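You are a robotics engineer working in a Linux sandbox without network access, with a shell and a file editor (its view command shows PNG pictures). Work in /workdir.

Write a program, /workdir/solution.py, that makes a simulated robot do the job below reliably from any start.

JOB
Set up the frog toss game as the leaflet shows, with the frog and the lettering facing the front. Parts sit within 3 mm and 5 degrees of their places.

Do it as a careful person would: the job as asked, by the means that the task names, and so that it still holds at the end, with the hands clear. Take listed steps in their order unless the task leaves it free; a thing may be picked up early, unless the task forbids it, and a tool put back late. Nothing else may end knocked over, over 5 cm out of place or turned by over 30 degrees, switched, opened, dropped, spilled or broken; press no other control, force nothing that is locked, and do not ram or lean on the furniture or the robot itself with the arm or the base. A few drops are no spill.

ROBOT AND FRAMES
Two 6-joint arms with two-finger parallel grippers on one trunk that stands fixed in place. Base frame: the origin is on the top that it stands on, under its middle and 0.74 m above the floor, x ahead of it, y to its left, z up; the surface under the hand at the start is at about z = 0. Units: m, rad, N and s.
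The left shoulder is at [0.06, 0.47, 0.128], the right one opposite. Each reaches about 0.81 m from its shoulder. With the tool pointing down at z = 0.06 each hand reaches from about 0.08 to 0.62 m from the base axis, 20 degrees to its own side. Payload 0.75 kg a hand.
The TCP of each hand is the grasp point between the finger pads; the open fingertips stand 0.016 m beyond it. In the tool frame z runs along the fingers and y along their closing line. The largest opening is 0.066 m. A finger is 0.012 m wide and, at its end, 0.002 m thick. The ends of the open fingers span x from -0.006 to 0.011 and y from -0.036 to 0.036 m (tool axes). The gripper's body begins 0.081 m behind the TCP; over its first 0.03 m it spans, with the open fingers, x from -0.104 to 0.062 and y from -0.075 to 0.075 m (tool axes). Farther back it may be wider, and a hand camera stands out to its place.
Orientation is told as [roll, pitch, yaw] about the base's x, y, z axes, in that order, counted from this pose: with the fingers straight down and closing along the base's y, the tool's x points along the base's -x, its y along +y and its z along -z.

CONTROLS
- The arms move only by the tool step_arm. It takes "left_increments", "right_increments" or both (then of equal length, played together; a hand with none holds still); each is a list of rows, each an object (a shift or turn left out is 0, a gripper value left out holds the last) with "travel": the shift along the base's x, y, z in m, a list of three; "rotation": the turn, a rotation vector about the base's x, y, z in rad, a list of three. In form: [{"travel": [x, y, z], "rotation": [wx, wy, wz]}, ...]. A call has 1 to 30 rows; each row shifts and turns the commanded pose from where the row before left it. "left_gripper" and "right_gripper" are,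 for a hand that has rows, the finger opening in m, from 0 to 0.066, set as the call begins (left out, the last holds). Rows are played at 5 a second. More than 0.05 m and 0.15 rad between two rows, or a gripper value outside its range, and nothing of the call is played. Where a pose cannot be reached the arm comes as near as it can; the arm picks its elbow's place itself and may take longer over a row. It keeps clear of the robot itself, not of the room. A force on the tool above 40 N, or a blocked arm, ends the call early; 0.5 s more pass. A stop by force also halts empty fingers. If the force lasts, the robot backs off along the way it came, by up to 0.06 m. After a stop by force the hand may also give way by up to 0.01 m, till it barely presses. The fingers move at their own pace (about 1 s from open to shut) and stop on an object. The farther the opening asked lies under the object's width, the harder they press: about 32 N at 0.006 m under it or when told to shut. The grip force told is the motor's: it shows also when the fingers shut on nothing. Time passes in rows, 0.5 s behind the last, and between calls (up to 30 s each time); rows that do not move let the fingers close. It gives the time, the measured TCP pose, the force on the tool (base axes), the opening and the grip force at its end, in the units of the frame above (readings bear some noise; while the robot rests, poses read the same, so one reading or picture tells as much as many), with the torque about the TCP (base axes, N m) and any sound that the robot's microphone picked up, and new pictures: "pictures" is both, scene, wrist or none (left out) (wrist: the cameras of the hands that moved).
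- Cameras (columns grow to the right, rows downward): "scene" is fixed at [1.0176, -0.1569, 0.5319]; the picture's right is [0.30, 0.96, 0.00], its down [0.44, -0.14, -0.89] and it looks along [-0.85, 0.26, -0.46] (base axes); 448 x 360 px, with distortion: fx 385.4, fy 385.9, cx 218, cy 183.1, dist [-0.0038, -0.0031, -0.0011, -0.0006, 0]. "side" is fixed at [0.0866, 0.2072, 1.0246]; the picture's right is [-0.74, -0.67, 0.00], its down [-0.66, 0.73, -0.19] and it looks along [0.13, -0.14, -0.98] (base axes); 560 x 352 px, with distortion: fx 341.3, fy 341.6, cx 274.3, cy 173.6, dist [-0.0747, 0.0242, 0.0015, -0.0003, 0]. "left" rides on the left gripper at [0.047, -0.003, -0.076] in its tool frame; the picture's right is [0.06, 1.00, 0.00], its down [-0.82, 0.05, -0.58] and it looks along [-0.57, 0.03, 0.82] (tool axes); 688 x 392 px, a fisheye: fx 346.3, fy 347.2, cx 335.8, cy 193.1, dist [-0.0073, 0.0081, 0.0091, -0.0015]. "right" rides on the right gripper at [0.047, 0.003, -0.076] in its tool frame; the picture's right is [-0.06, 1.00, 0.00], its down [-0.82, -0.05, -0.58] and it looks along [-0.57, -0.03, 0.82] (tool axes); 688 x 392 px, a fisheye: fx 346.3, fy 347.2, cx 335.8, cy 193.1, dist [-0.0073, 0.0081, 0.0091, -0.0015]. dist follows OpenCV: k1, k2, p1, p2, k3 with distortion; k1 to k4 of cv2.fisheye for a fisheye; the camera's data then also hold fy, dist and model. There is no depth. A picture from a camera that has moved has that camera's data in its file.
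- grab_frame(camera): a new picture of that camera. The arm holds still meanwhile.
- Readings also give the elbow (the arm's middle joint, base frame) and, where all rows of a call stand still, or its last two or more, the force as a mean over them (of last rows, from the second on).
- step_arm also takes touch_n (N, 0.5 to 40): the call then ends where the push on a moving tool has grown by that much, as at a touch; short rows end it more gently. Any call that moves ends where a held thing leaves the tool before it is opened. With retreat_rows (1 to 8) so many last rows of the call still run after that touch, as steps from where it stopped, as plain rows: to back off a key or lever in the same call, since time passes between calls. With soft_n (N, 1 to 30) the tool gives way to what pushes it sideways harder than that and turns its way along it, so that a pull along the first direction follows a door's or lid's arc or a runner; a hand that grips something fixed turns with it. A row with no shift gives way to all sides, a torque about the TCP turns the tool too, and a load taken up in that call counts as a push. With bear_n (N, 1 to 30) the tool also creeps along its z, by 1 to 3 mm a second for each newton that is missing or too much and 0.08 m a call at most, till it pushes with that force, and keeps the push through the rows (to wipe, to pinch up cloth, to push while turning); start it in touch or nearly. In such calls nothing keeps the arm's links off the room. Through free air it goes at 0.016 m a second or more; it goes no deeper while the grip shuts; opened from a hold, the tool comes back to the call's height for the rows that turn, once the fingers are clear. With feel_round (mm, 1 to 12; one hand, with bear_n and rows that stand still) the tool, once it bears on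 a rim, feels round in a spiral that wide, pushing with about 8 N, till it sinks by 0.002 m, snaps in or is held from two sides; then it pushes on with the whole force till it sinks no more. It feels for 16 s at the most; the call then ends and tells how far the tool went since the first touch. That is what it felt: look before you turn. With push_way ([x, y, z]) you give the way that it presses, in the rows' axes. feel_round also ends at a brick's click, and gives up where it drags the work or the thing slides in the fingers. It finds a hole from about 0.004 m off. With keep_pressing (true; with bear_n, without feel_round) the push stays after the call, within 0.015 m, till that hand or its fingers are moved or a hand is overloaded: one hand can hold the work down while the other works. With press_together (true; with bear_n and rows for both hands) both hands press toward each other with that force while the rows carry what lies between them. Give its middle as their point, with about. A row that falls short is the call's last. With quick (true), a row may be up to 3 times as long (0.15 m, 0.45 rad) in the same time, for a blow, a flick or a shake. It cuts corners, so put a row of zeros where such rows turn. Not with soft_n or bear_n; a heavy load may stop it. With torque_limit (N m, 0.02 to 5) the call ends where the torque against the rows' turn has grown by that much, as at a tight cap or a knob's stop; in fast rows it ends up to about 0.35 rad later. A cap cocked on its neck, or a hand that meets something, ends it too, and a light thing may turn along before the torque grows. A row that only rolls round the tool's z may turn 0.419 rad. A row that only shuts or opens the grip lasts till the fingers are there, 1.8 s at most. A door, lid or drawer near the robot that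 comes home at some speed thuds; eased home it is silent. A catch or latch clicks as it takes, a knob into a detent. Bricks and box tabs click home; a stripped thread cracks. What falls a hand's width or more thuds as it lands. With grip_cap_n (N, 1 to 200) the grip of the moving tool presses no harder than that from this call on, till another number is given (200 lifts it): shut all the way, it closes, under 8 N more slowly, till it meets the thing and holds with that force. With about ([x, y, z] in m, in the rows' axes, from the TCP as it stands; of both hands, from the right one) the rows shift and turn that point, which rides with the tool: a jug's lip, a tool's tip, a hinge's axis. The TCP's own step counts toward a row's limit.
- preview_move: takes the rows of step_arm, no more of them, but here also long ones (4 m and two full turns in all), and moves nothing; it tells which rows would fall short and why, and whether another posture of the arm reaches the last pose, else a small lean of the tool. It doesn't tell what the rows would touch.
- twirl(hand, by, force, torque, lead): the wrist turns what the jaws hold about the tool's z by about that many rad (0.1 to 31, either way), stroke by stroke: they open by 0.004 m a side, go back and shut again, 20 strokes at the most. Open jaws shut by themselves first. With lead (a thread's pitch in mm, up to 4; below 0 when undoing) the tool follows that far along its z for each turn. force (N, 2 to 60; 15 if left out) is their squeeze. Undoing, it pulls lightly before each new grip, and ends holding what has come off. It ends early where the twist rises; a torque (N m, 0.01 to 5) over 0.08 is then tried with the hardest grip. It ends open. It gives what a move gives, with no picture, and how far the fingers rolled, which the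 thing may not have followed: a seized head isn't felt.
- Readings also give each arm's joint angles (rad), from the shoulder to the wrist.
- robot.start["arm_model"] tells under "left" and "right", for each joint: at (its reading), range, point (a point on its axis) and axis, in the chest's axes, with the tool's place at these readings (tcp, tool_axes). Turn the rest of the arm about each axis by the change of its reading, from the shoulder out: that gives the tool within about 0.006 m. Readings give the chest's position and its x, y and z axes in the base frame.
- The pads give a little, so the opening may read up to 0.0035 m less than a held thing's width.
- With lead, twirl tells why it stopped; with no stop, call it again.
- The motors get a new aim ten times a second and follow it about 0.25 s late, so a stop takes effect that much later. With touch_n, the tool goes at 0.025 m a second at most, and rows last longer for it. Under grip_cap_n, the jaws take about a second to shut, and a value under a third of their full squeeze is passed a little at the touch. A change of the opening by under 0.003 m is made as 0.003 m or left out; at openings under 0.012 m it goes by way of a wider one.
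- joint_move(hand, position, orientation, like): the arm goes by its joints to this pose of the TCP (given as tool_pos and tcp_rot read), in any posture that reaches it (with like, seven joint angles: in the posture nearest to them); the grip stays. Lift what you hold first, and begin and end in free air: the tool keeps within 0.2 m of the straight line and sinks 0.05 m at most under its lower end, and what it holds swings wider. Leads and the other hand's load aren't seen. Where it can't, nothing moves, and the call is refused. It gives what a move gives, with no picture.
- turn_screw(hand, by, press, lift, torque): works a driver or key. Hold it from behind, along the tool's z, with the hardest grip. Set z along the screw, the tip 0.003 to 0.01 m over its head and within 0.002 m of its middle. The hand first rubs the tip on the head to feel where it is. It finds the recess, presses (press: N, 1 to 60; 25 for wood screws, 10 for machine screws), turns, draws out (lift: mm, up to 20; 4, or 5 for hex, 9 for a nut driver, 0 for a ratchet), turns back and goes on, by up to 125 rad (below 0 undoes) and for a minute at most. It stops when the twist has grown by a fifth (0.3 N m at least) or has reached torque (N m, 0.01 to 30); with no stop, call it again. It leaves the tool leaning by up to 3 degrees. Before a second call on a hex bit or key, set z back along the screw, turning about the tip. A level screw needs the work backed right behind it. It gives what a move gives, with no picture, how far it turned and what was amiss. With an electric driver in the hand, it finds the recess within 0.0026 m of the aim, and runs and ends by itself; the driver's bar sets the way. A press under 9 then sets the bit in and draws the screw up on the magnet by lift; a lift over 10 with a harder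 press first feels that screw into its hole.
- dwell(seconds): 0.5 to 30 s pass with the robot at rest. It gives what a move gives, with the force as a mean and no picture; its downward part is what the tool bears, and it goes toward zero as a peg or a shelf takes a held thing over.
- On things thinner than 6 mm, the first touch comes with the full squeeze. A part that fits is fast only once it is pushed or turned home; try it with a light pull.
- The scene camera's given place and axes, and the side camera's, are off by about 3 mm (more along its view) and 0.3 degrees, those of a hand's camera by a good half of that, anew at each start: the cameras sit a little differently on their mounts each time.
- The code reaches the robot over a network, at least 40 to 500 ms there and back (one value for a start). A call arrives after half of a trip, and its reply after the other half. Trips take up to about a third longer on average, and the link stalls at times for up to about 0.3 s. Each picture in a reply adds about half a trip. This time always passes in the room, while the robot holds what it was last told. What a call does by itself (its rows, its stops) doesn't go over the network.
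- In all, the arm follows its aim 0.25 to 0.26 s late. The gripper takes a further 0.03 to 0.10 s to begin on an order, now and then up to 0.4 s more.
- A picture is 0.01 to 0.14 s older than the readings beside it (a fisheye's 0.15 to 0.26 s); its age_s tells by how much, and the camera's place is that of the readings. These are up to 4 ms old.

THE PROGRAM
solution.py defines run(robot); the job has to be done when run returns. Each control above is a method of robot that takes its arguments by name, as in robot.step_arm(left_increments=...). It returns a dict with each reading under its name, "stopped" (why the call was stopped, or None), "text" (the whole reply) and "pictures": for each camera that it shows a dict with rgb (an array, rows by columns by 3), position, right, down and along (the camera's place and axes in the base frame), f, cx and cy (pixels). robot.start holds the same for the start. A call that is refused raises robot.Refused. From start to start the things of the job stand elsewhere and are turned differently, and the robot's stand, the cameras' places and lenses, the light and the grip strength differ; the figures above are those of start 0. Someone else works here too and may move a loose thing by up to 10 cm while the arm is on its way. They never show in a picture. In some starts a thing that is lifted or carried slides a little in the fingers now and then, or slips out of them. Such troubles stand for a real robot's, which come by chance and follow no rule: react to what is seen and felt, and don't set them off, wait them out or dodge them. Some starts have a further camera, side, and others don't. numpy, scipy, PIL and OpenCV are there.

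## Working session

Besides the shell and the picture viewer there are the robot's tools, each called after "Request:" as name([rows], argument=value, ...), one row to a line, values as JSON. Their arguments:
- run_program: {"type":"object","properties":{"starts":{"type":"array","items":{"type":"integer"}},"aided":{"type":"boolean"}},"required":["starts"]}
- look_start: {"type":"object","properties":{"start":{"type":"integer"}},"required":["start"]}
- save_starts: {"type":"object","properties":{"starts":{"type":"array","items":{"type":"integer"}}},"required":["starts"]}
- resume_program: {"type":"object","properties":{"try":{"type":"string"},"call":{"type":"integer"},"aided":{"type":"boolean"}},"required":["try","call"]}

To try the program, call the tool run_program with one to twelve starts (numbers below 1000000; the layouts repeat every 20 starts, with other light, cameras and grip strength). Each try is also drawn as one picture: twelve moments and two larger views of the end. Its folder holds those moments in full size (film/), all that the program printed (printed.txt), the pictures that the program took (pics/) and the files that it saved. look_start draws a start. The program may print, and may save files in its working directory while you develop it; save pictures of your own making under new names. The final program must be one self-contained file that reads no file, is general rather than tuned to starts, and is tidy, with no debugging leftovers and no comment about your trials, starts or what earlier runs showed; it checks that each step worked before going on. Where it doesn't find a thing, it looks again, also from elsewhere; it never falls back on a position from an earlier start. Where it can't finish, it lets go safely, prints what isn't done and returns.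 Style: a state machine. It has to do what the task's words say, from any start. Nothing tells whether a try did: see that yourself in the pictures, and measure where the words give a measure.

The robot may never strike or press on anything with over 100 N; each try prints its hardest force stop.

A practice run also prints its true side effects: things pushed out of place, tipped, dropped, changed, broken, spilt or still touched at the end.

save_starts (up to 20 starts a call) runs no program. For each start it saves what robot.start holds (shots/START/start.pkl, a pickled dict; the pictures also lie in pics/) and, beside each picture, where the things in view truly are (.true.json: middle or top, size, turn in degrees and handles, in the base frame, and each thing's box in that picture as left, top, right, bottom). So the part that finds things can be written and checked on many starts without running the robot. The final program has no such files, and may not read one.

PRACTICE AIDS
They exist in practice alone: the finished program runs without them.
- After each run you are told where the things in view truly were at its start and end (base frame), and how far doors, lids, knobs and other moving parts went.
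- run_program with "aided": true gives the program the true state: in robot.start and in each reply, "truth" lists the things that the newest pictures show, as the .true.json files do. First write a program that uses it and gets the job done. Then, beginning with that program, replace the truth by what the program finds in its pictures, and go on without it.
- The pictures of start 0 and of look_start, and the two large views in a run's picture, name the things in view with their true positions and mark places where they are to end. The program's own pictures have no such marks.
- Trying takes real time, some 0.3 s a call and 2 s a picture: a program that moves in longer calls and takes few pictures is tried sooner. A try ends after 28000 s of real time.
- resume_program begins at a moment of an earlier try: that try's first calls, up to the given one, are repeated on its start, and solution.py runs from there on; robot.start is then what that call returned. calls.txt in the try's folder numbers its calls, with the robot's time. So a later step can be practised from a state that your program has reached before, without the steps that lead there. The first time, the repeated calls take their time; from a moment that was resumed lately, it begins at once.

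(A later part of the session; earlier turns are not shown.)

View /workdir/v/a.png

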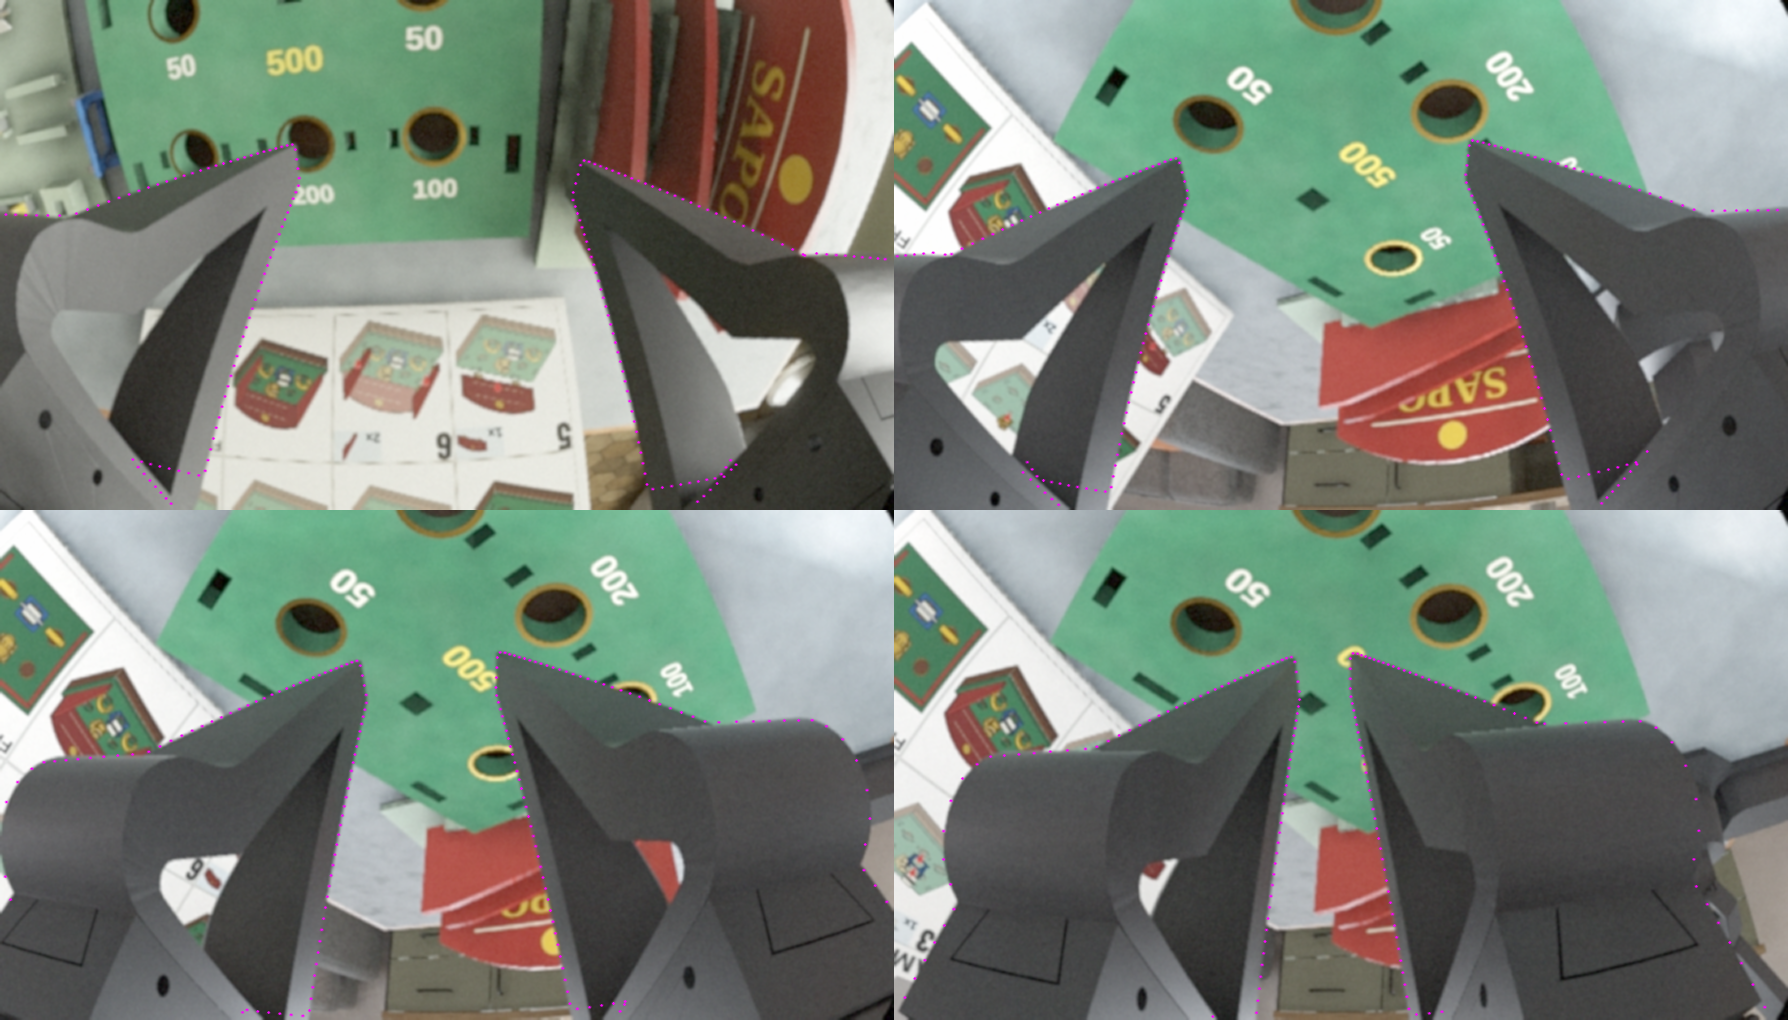

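```bash
cd /workdir && ls -la . src runs
```

```text
.:
total 116
drwxr-xr-x  8 agent agent 4096 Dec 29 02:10 .
drwxr-xr-x 22 root  root  4096 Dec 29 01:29 ..
-rw-r--r--  1 agent agent  731 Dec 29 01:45 a1.py
-rw-r--r--  1 agent agent 5955 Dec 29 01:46 a2.py
-rw-r--r--  1 agent agent 1528 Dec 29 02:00 a3.py
-rw-r--r--  1 agent agent 1516 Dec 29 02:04 a4.py
-rw-r--r--  1 agent agent 1672 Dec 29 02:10 m_finger.py
-rw-r--r--  1 agent agent  817 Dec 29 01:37 mont.py
-rw-r--r--  1 agent agent 4969 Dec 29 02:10 mt.py
drwxr-xr-x  2 agent agent 4096 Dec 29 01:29 pics
drwxr-xr-x 11 agent agent 4096 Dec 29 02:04 runs
drwxr-xr-x 22 agent agent 4096 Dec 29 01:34 shots
-rw-r--r--  1 agent agent 8735 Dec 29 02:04 solution.py
drwxr-xr-x  2 agent agent 4096 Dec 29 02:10 src
drwxr-xr-x  3 agent agent 4096 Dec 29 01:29 start0
drwxr-xr-x  2 agent agent 4096 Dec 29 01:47 v
-rw-r--r--  1 agent agent 1119 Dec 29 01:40 x1.py
-rw-r--r--  1 agent agent 1000 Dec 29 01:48 x2.py
-rw-r--r--  1 agent agent 1363 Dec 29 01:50 x3.py
-rw-r--r--  1 agent agent  604 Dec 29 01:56 x4.py
-rw-r--r--  1 agent agent 1996 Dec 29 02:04 x5.py
-rw-r--r--  1 agent agent 8669 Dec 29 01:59 xb.py

runs:
total 44
drwxr-xr-x 11 agent agent 4096 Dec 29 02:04 .
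drwxr-xr-x  8 agent agent 4096 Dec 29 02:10 ..
drwxr-xr-x  4 agent agent 4096 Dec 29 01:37 002_start0
drwxr-xr-x  4 agent agent 4096 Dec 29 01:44 003_start0
drwxr-xr-x  4 agent agent 4096 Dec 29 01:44 003_start1
drwxr-xr-x  4 agent agent 4096 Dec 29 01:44 003_start3
drwxr-xr-x  4 agent agent 4096 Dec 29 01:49 004_start0
drwxr-xr-x  4 agent agent 4096 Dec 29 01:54 005_start10
drwxr-xr-x  4 agent agent 4096 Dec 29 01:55 005_start9
drwxr-xr-x  4 agent agent 4096 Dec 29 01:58 006_start9
drwxr-xr-x  4 agent agent 4096 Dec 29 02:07 007_start0

src:
total 44
drwxr-xr-x 2 agent agent 4096 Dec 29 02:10 .
drwxr-xr-x 8 agent agent 4096 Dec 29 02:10 ..
-rw-r--r-- 1 agent agent 8452 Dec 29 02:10 body.py
-rw-r--r-- 1 agent agent 1930 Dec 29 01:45 cam.py
-rw-r--r-- 1 agent agent 9320 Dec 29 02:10 fit.py
-rw-r--r-- 1 agent agent 3448 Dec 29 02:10 kin.py
-rw-r--r-- 1 agent agent 3405 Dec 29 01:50 x_base.py
```

```bash
cd /workdir && cat src/kin.py src/cam.py
```

```text
from itertools import combinations

import cv2
import numpy as np
from scipy.optimize import least_squares
from scipy.spatial import ConvexHull
from scipy.spatial.transform import Rotation


# ---------------------------------------------------------------- poses (4 x 4)

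def unit(v):
    v = np.asarray(v, float)
    return v / np.maximum(np.linalg.norm(v, axis=-1, keepdims=True), 1e-12)


def rot(w):
    """Rotation matrix of a rotation vector."""
    return cv2.Rodrigues(np.array(w, float).reshape(3, 1))[0]


def rotvec(R):
    return Rotation.from_matrix(R[:3, :3]).as_rotvec()


def angle(A, B):
    """Angle between the orientations of two poses."""
    return float(np.arccos(np.clip((np.sum(A[:3, :3] * B[:3, :3]) - 1) / 2, -1, 1)))


def pose(p=(0, 0, 0), R=None):
    T = np.eye(4)
    T[:3, 3] = p
    if R is not None:
        T[:3, :3] = R[:3, :3]
    return T


def Rx(a):
    c, s = np.cos(a), np.sin(a)
    return np.array([[1, 0, 0], [0, c, -s], [0, s, c]])


def Ry(a):
    c, s = np.cos(a), np.sin(a)
    return np.array([[c, 0, s], [0, 1, 0], [-s, 0, c]])


def Rz(a):
    c, s = np.cos(a), np.sin(a)
    return np.array([[c, -s, 0], [s, c, 0], [0, 0, 1]])


def inv(T):
    return pose(-T[:3, :3].T @ T[:3, 3], T[:3, :3].T)


def apply(T, P):
    return np.asarray(P, float) @ T[:3, :3].T + T[:3, 3]


def moved(T, shift=(0, 0, 0), turn=(0, 0, 0)):
    """T shifted, and turned about its own origin, both in the outer axes."""
    return pose(T[:3, 3] + shift, rot(turn) @ T[:3, :3])


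def wrap(a):
    return (a + np.pi) % (2 * np.pi) - np.pi


def yaw_of(T):
    return float(np.arctan2(T[1, 0], T[0, 0]))


def flat(x, y, yaw, z=0.0):
    return pose((x, y, z), Rz(yaw))


UP = np.array([0.0, 0.0, 1.0])
TOOL_DOWN = np.diag([-1.0, 1.0, -1.0])


# ---------------------------------------------------------------- arm kinematics

UPPER = np.array([0.05955, 0.0, 0.3])
FOREARM = 0.3
HAND = 0.1998
JOINT_LOW = np.array([-3.05, -1.81, 0.035, -3.05, -1.83, -3.05])
JOINT_HIGH = np.array([3.05, 1.22, 3.10, 3.05, 2.19, 3.05])


def forward(shoulder, q):
    """Tool pose, and a point on and the direction of each joint's axis."""
    R0 = Rz(q[0])
    R1 = R0 @ Ry(q[1])
    R2 = R1 @ Ry(q[2])
    R3 = R2 @ Rz(q[3])
    R4 = R3 @ Ry(q[4])
    R5 = R4 @ Rz(q[5])
    elbow = shoulder + R1 @ UPPER
    wrist = elbow + R2[:, 2] * FOREARM
    points = np.array([shoulder, shoulder, elbow, wrist, wrist, wrist])
    axes = np.array([UP, R0[:, 1], R0[:, 1], R2[:, 2], R3[:, 1], R4[:, 2]])
    return pose(wrist + R5[:, 2] * HAND, R5), points, axes


def jacobian(shoulder, q):
    T, points, axes = forward(shoulder, q)
    return np.hstack([np.cross(axes, T[:3, 3] - points), axes]).T


def inverse(shoulder, T):
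    """Joint angles for a tool pose (elbow up, wrist bent down), or None if out of reach."""
    w = T[:3, 3] - HAND * T[:3, 2] - shoulder
    upper, lean = np.linalg.norm(UPPER), np.arctan2(UPPER[0], UPPER[2])
    c = (w @ w - upper ** 2 - FOREARM ** 2) / (2 * upper * FOREARM)
    if abs(c) > 1:
        return None
    bend = np.arccos(c)
    q0 = np.arctan2(w[1], w[0])
    q1 = (np.arctan2(np.hypot(w[0], w[1]), w[2]) - lean
          - np.arctan2(FOREARM * np.sin(bend), upper + FOREARM * c))
    q2 = bend + lean
    M = (Rz(q0) @ Ry(q1 + q2)).T @ T[:3, :3]
    return np.array([q0, q1, q2, np.arctan2(M[1, 2], M[0, 2]),
                     np.arccos(np.clip(M[2, 2], -1, 1)), np.arctan2(M[2, 1], -M[2, 0])])


# ---------------------------------------------------------------- pictures

class Lens:
    """The fisheye model of a hand camera."""

    def __init__(self, picture):
        self.f = np.array([picture["f"], picture.get("fy", picture["f"])], float)
        self.c = np.array([picture["cx"], picture["cy"]], float)
        self.k = np.array(picture["dist"], float)[:4]
        self.height, self.width = picture["rgb"].shape[:2]

    def _bent(self, t):
        k, s = self.k, t * t
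        return t * (1 + s * (k[0] + s * (k[1] + s * (k[2] + s * k[3]))))

    def pixels(self, P):
        """Pixels of points given in the camera's axes."""
        r = np.hypot(P[..., 0], P[..., 1]) + 1e-12
        t = np.arctan2(r, P[..., 2])
        bent = self._bent(np.minimum(t, 1.5)) + np.maximum(t - 1.5, 0)
        return P[..., :2] * (bent / r)[..., None] * self.f + self.c

    def rays(self, uv):
        """Unit rays, in the camera's axes, of pixels."""
        m = (np.asarray(uv, float) - self.c) / self.f
        d = np.linalg.norm(m, axis=-1) + 1e-12
        t = d.copy()
        for _ in range(5):
            t += d - self._bent(t)
        return np.concatenate([m * (np.sin(t) / d)[..., None], np.cos(t)[..., None]], axis=-1)


def camera_pose(picture):
    axes = np.array([picture["right"], picture["down"], picture["along"]], float).T
    u, _, vt = np.linalg.svd(axes)
    return pose(picture["position"], u @ vt)


def sample(image, uv):
    """Bilinear samples of an image at an array of pixels."""
    shape = uv.shape[:-1]
    m = uv.reshape(-1, 2).astype(np.float32)
    n = len(m)
    if n == 0:
        return np.zeros(shape + image.shape[2:], np.float32)
    m = np.concatenate([m, np.zeros((-n % 512, 2), np.float32)]).reshape(-1, 512, 2)
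    out = cv2.remap(image, m, None, cv2.INTER_LINEAR, borderMode=cv2.BORDER_REPLICATE)
    return out.reshape((-1,) + image.shape[2:])[:n].reshape(shape + image.shape[2:])
```

```bash
cd /workdir && cat src/body.py src/fit.py
```

```text
# ---------------------------------------------------------------- rigid shapes

PLAIN, GREEN, RED, BLUE, YELLOW, WHITE, MINT, DARK = range(8)


class Body:
    """A rigid shape: convex hulls (paint, corners) and ellipsoids (paint, centre, 3 x 3 half axes).

    marks are outlines drawn on a face that looks along +z: points, and normals that leave the paint.
    """

    def __init__(self, hulls, blobs=(), marks=None, step=0.002):
        self.hulls = [(paint, np.array(corners, float)) for paint, corners in hulls]
        self.blobs = [(paint, np.array(c, float), np.array(A, float)) for paint, c, A in blobs]
        self.marks, self.step = marks, step
        self.paints = np.array([s[0] for s in self.hulls + self.blobs])
        self.faces = [self._faces(corners) for _, corners in self.hulls]
        most = max(len(f) for f in self.faces)
        self.planes = np.array([np.resize(f, (most, 4)) for f in self.faces], np.float32)
        self.corners = np.vstack([c for _, c in self.hulls] + [c + ball(60) @ A.T for _, c, A in self.blobs])
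        self.middle = (self.corners.min(0) + self.corners.max(0)) / 2
        self.radius = np.linalg.norm(self.corners - self.middle, axis=1).max()
        self._edges, self._skins = None, {}

    @staticmethod
    def _faces(corners):
        faces = []
        for plane in ConvexHull(corners).equations:
            if all(np.abs(plane - other).max() > 1e-6 for other in faces):
                faces.append(plane)
        return np.array(faces)

    def edges(self):
        """Points along the hulls' edges: place, tangent, the two face normals and the paint."""
        if self._edges is None:
            rows = []
            for (paint, corners), faces in zip(self.hulls, self.faces):
                on = np.abs(corners @ faces[:, :3].T + faces[:, 3]) < 1e-6
                for i, j in combinations(range(len(faces)), 2):
                    ends = corners[on[:, i] & on[:, j]]
                    if len(ends) < 2:
                        continue
                    tangent = unit(np.cross(faces[i, :3], faces[j, :3]))
                    a, b = ends[np.argmin(ends @ tangent)], ends[np.argmax(ends @ tangent)]
                    n = max(1, int(np.linalg.norm(b - a) / self.step))
                    rows += [np.r_[a + (b - a) * (k + 0.5) / n, tangent, faces[i, :3], faces[j, :3], paint]
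                             for k in range(n)]
            self._edges = np.array(rows)
        return self._edges

    def outline(self, eye):
        """What would show as an edge from eye: points, outward normals, paints, and which are creases."""
        e = self.edges()
        sight = e[:, :3] - eye
        one, two = np.sum(e[:, 6:9] * sight, 1) < 0, np.sum(e[:, 9:12] * sight, 1) < 0
        keep = (one != two) | (one & (np.sum(e[:, 6:9] * e[:, 9:12], 1) < 0.6))
        e, sight = e[keep], sight[keep]
        out = unit(np.cross(e[:, 3:6], sight))
        out *= np.where(np.sum(out * (e[:, 6:9] + e[:, 9:12]), 1) < 0, -1, 1)[:, None]
        found = [(e[:, :3], out, e[:, 12], (one & two)[keep])]
        for paint, centre, A in self.blobs:
            back = np.linalg.inv(A)
            v = back @ (eye - centre)
            n = int(2 * np.pi * np.linalg.norm(A) / np.sqrt(3) / self.step)
            a = np.arange(n)[:, None] * 2 * np.pi / n
            u, w = across(v)
            s = v / (v @ v) + np.sqrt(max(0, 1 - 1 / (v @ v))) * (np.cos(a) * u + np.sin(a) * w)
            found.append((centre + s @ A.T, unit(s @ back), np.full(n, paint), np.zeros(n, bool)))
        P, out, paint, crease = (np.concatenate(x) for x in zip(*found))
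        return P, out, paint.astype(int), crease

    def first_hit(self, eye, rays):
        """How far each unit ray goes before it meets the body, and the paint there."""
        far, paint = np.full(len(rays), np.inf), np.full(len(rays), -1)
        to = self.middle - eye
        near = np.flatnonzero(rays @ to > np.sqrt(to @ to - self.radius ** 2)) \
            if to @ to > self.radius ** 2 else np.arange(len(rays))
        if len(near) == 0:
            return far, paint
        r = rays[near]
        normals = self.planes[..., :3].transpose(1, 0, 2)
        slope = normals @ r.T.astype(np.float32)
        slope[slope == 0] = 1e-12
        t = -(normals @ eye + self.planes[..., 3].T).astype(np.float32)[..., None] / slope
        enter, leave = np.where(slope < 0, t, -np.inf).max(0), np.where(slope > 0, t, np.inf).min(0)
        hits = [np.where((enter < leave) & (enter > 0), enter, np.inf)]
        for _, centre, A in self.blobs:
            back = np.linalg.inv(A)
            o, d = back @ (eye - centre), r @ back.T
            a, b = np.sum(d * d, 1), d @ o
            root = b * b - a * (o @ o - 1)
            hits.append(np.where((root > 0) & (b < 0), (-b - np.sqrt(np.abs(root))) / a, np.inf)[None])
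        hits = np.vstack(hits)
        far[near] = hits.min(0)
        paint[near] = np.where(np.isfinite(far[near]), self.paints[hits.argmin(0)], -1)
        return far, paint

    def distance(self, P):
        """Signed distance of points from the body; never more than the true one."""
        normals = self.planes[..., :3].transpose(1, 0, 2)
        d = (normals @ P.T.astype(np.float32) + self.planes[..., 3].T[..., None]).max(0).min(0)
        for _, centre, A in self.blobs:
            back = np.linalg.inv(A)
            s = (P - centre) @ back.T
            k = np.linalg.norm(s, axis=1)
            d = np.minimum(d, k * (k - 1) / (np.linalg.norm(s @ back, axis=1) + 1e-9))
        return d

    def skin(self, step, paint=None):
        """Points about a step apart that cover the surface."""
        if (step, paint) not in self._skins:
            points = [c + ball(int(5 * np.sum(A * A) / step ** 2) + 6) @ A.T
                      for p, c, A in self.blobs if paint in (None, p)]
            for (p, corners), faces in zip(self.hulls, self.faces):
                if paint not in (None, p):
                    continue
                points.insert(0, corners)
                for face in faces:
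                    rim = corners[np.abs(corners @ face[:3] + face[3]) < 1e-6]
                    u, w = across(face[:3])
                    rim = rim[np.argsort(np.arctan2((rim - rim.mean(0)) @ w, (rim - rim.mean(0)) @ u))]
                    points += [np.linspace(a, b, int(np.linalg.norm(b - a) / step) + 2)
                               for a, b in zip(rim, np.roll(rim, 1, 0))]
                    grid = np.array([rim.mean(0)]) + np.reshape([
                        a * u + b * w for a in np.arange(*np.sort((rim - rim.mean(0)) @ u)[[0, -1]], step)
                        for b in np.arange(*np.sort((rim - rim.mean(0)) @ w)[[0, -1]], step)], (-1, 3))
                    points.append(grid[(grid @ faces[:, :3].T + faces[:, 3]).max(1) < 1e-6])
            P = np.vstack(points)
            P = P[self.distance(P) > -0.001]
            self._skins[step, paint] = P[np.unique(np.round(P / (0.6 * step)), axis=0, return_index=True)[1]]
        return self._skins[step, paint]


def ball(n):
    """n directions spread evenly."""
    z = 1 - (2 * np.arange(n) + 1) / n
    a = np.arange(n) * np.pi * (3 - np.sqrt(5))
    return np.stack([np.sqrt(1 - z * z) * np.cos(a), np.sqrt(1 - z * z) * np.sin(a), z], 1)


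def across(v):
    """Two unit vectors square to v and to each other."""
    u = unit(np.cross(v, np.eye(3)[np.argmin(np.abs(v))]))
    return u, np.cross(unit(v), u)


# Shapes are written in millimetres.

def box(x, y, z):
    return np.array([(a, b, c) for a in x for b in y for c in z]) / 1000


def plate(outline, y):
    """An outline in x and z, drawn out along y."""
    return np.array([(a, b, c) for a, c in outline for b in y]) / 1000


def peg(x, y, length, width, depth, taper, lead):
    """A peg that hangs from z = 0 and narrows by taper a side over its last lead."""
    a, b = np.array([-length, length]) / 2, np.array([-width, width]) / 2
    return np.vstack([box(x + a, y + b, (0, lead - depth)),
                      box(x + a - np.sign(a) * taper, y + b - np.sign(b) * taper, (-depth,))])


def rod(a, b, radius, sides=8):
    u, w = across(np.subtract(b, a))
    ring = [radius * (np.cos(t) * u + np.sin(t) * w) for t in np.arange(sides) * 2 * np.pi / sides]
    return np.vstack([np.add(a, ring), np.add(b, ring)]) / 1000


def egg(paint, centre, radii, lean=0.0):
    return paint, np.array(centre) / 1000, Rx(lean) @ np.diag(radii) / 1000


# ---------------------------------------------------------------- fitting shapes to pictures

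def likeness(colour, paint):
    """How much colours (..., 3) look like a paint, from 0 to 1."""
    r, g, b = (colour[..., k] + 6.0 for k in range(3))
    if paint == GREEN:
        v = (np.log(g / r) - 0.15) / 0.3 * (g > b)
    elif paint == RED:
        v = (np.log(r / np.maximum(g, b)) - 0.3) / 0.5
    elif paint == BLUE:
        v = (np.minimum(np.log(b / r) / 2, np.log(b / g)) - 0.12) / 0.2
    elif paint == YELLOW:
        v = (np.log(np.minimum(r, g) / b) - 0.2) / 0.35
    elif paint == MINT:
        v = np.minimum(np.log(g / b) / 0.1, 1) * np.minimum(np.log(g / r) / 0.04, (0.45 - np.log(g / r)) / 0.15).clip(0, 1)
    elif paint == DARK:
        v = np.log(170 / np.maximum(np.maximum(r, g), b)) / 0.8
    else:
        v = np.log(np.minimum(np.minimum(r, g), b) / 260) / 1.2 + 1
    return np.clip(v, 0, 1)


def contrast(inside, outside, paint):
    """How much a change of colour looks like leaving a paint, from 0 to 1."""
    if paint == GREEN:
        strength = [np.maximum(c @ np.float32([-0.75, 1, -0.25]), 8) for c in (inside, outside)]
        return np.clip(np.log(strength[0] / strength[1]) / 0.6, 0, 1)
    if paint == WHITE:
        return np.clip(np.log((inside.min(-1) + 10) / (outside.min(-1) + 10)) / 0.15, 0, 1)
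    if paint == PLAIN:
        return np.clip(np.linalg.norm(inside - outside, axis=-1) / 30, 0, 1)
    return np.clip(1.5 * (likeness(inside, paint) - likeness(outside, paint)), 0, 1)


class View:
    """A picture with its camera's pose, that pose's covariance, and what else stands in the room."""

    def __init__(self, rgb, lens, camera, blind):
        self.rgb = cv2.GaussianBlur(rgb.astype(np.float32), (0, 0), 0.7)
        self.lens, self.camera, self.blind = lens, camera, blind
        self.doubt = spread(0.001, 0.004)
        self.room = {}

    def pixels(self, P):
        return self.lens.pixels((P - self.camera[:3, 3]) @ self.camera[:3, :3])

    def shows(self, uv):
        """Which pixels lie in the picture and off the camera's own fingers."""
        x, y = np.round(uv[..., 0]).astype(int), np.round(uv[..., 1]).astype(int)
        return ~self.blind[y.clip(0, self.lens.height - 1), x.clip(0, self.lens.width - 1)]

    def first_hit(self, P, things):
        """Along the sight lines through points: how far the first of the things is, and its paint."""
        eye = self.camera[:3, 3]
        rays = unit(P - eye)
        far, paint = np.full(len(P), np.inf), np.full(len(P), -1)
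        for body, T in things:
            d, p = body.first_hit(apply(inv(T), eye), rays @ T[:3, :3])
            paint = np.where(d < far, p, paint)
            far = np.minimum(far, d)
        return far, paint

    def others(self, skip):
        return [thing for name, thing in self.room.items() if name != skip]

    def sees(self, P, skip=None, slack=0.002):
        """Which points have a free line of sight."""
        seen = self.shows(self.pixels(P))
        Q = P[seen]
        seen[seen] = self.first_hit(Q, self.others(skip))[0] > np.linalg.norm(Q - self.camera[:3, 3], axis=1) - slack
        return seen


def spread(shift, turn):
    """Covariance of a pose from its standard deviations (one number each, or three)."""
    return np.diag(np.r_[np.ones(3) * shift, np.ones(3) * turn] ** 2)


def twist(A, B):
    """The shift and turn that take pose B to pose A."""
    return np.r_[A[:3, 3] - B[:3, 3], rotvec(A[:3, :3] @ B[:3, :3].T)]


def expected_edges(view, body, T, name, creases):
    """The edges of a body that a view should show: points (body axes), image normals and paints."""
    eye = apply(inv(T), view.camera[:3, 3])
    P, out, paint, crease = body.outline(eye)
    marked = np.zeros(len(P), bool)
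    if body.marks is not None and eye[2] > body.marks[0][0, 2]:
        Q, normal = body.marks
        side = unit(np.cross(np.cross(normal, UP), Q - eye))
        side *= np.sign(np.sum(side * normal, 1))[:, None]
        P, out = np.vstack([P, Q]), np.vstack([out, side])
        paint, crease = np.r_[paint, np.full(len(Q), body.paints[0])], np.r_[crease, np.zeros(len(Q), bool)]
        marked = np.r_[marked, np.ones(len(Q), bool)]
    W, out = apply(T, P), out @ T[:3, :3].T
    keep = view.shows(view.pixels(W)) & (W[:, 2] > -0.002) & (creases | ~crease)
    P, W, out, paint, crease, marked = (a[keep] for a in (P, W, out, paint, crease, marked))
    far = np.linalg.norm(W - view.camera[:3, 3], axis=1)
    pixel = (far / view.lens.f[0])[:, None] * out
    own, behind = view.first_hit(W + 0.5 * pixel, [(body, T)])
    keep = marked | np.where(crease, own > far - 0.0015, own > far + 0.001)
    if creases:
        inner = view.first_hit(W - 0.5 * pixel, [(body, T)])[0]
        keep &= ~crease | (np.minimum(own, inner) > far - 0.0015) & (body.distance(P) > -1e-5)
    others = view.others(name)
    if others:
        beside, beyond = view.first_hit(W + 3 * pixel, others)
        keep &= (beside > far - 0.004) & (view.first_hit(W - 2 * pixel, others)[0] > far - 0.001)
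        behind = np.where(np.isfinite(own), behind, beyond)
    paint = np.where(~marked & (crease | (behind == paint)), PLAIN, paint)
    keep &= creases | (paint != PLAIN)
    return P[keep], unit(view.pixels(W + pixel) - view.pixels(W))[keep], paint[keep]


def find_edges(view, uv, normal, paint, reach):
    """Along each normal: the offset of the likeliest edge, in pixels, and its weight (0 if there is none)."""
    s = np.arange(-reach - 2, reach + 2.1, 0.5)
    line = uv[:, None] + s[None, :, None] * normal[:, None]
    colour = sample(view.rgb, line)
    clear = view.shows(line)
    slope = np.linalg.norm(colour[:, 4:-2] - colour[:, 2:-4], axis=-1)
    before, here, after = slope[:, :-2], slope[:, 1:-1], slope[:, 2:]
    weight = np.zeros(here.shape, np.float32)
    for p in np.unique(paint):
        weight[paint == p] = contrast(colour[paint == p, :-8], colour[paint == p, 8:], p)
    weight *= (here >= before) & (here > after) & (here > 3) & clear[:, :-8] & clear[:, 8:]
    weight *= np.sqrt(np.minimum(here / 15, 1))
    s = s[4:-4]
    weight[paint == PLAIN] *= np.abs(s) <= 2.5
    best = np.argmax(weight * np.exp(-0.5 * (s / (0.8 * reach)) ** 2), axis=1)
    k = np.arange(len(uv))
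    a, b, c = before[k, best], here[k, best], after[k, best]
    offset = s[best] + 0.25 * np.clip((a - c) / np.minimum(a - 2 * b + c, -1e-6), -1, 1)
    return offset, np.where(weight[k, best] > 0.2, weight[k, best], 0)


class Fit:
    """The result of fitting a body: its pose, the cameras' poses, covariances and how well edges matched."""

    def __init__(self, T, cameras, covariance, matched, expected):
        self.T, self.cameras, self.covariance = T, cameras, covariance
        self.matched, self.expected = np.array(matched), np.array(expected)
        self.share = self.matched.sum() / max(self.expected.sum(), 1)

    def good(self, share=0.55, count=25):
        return self.share >= share and self.matched.sum() >= count


def fit(body, T, doubt, views, name=None, reaches=(12, 8, 5, 3, 3)):
    """Move a body (prior T, covariance doubt) and the cameras until the outlines lie on the pictures' edges."""
    priors = [T] + [v.camera for v in views]
    poses = list(priors)
    n = 6 * len(priors)
    firm = np.zeros((n, n))
    for k, C in enumerate([doubt] + [v.doubt for v in views]):
        firm[6 * k:6 * k + 6, 6 * k:6 * k + 6] = np.linalg.inv(C)
    for reach in reaches:
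        seen = []
        for view, camera in zip(views, poses[1:]):
            view.camera = camera
            P, normal, paint = expected_edges(view, body, poses[0], name, reach <= 3)
            uv = view.pixels(apply(poses[0], P))
            offset, weight = find_edges(view, uv, normal, paint, reach)
            weight = weight * np.where(paint == PLAIN, 0.4, 1) * min(1, 150 / max(1, np.count_nonzero(weight)))
            seen.append((P, normal, uv + normal * offset[:, None], weight, paint != PLAIN))
        for _ in range(3):
            H, b = firm.copy(), -firm @ np.concatenate([twist(A, B) for A, B in zip(poses, priors)])
            matched, expected = [], []
            for k, (view, (P, normal, target, weight, painted)) in enumerate(zip(views, seen), 1):
                view.camera = poses[k]
                W = apply(poses[0], P)
                uv = view.pixels(W)
                miss = np.sum((target - uv) * normal, 1)
                G = np.stack([np.sum((view.pixels(W + 1e-5 * e) - uv) * normal, 1) / 1e-5 for e in np.eye(3)], 1)
                J = np.hstack([G, np.cross(W - poses[0][:3, 3], G), -G, -np.cross(W - poses[k][:3, 3], G)])
                w = weight / (1 + (miss / (reach / 4)) ** 2) / (0.3 * reach) ** 2
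                at = np.r_[0:6, 6 * k:6 * k + 6]
                H[np.ix_(at, at)] += J.T @ (J * w[:, None])
                b[at] += J.T @ (w * miss)
                matched.append(np.count_nonzero(painted & (weight > 0) & (np.abs(miss) < 1.5)))
                expected.append(np.count_nonzero(painted))
            step = np.linalg.solve(H, b).reshape(-1, 6)
            poses = [moved(A, d[:3], d[3:]) for A, d in zip(poses, step)]
    for view, camera in zip(views, priors[1:]):
        view.camera = camera
    return Fit(poses[0], poses[1:], np.linalg.inv(H), matched, expected)
```

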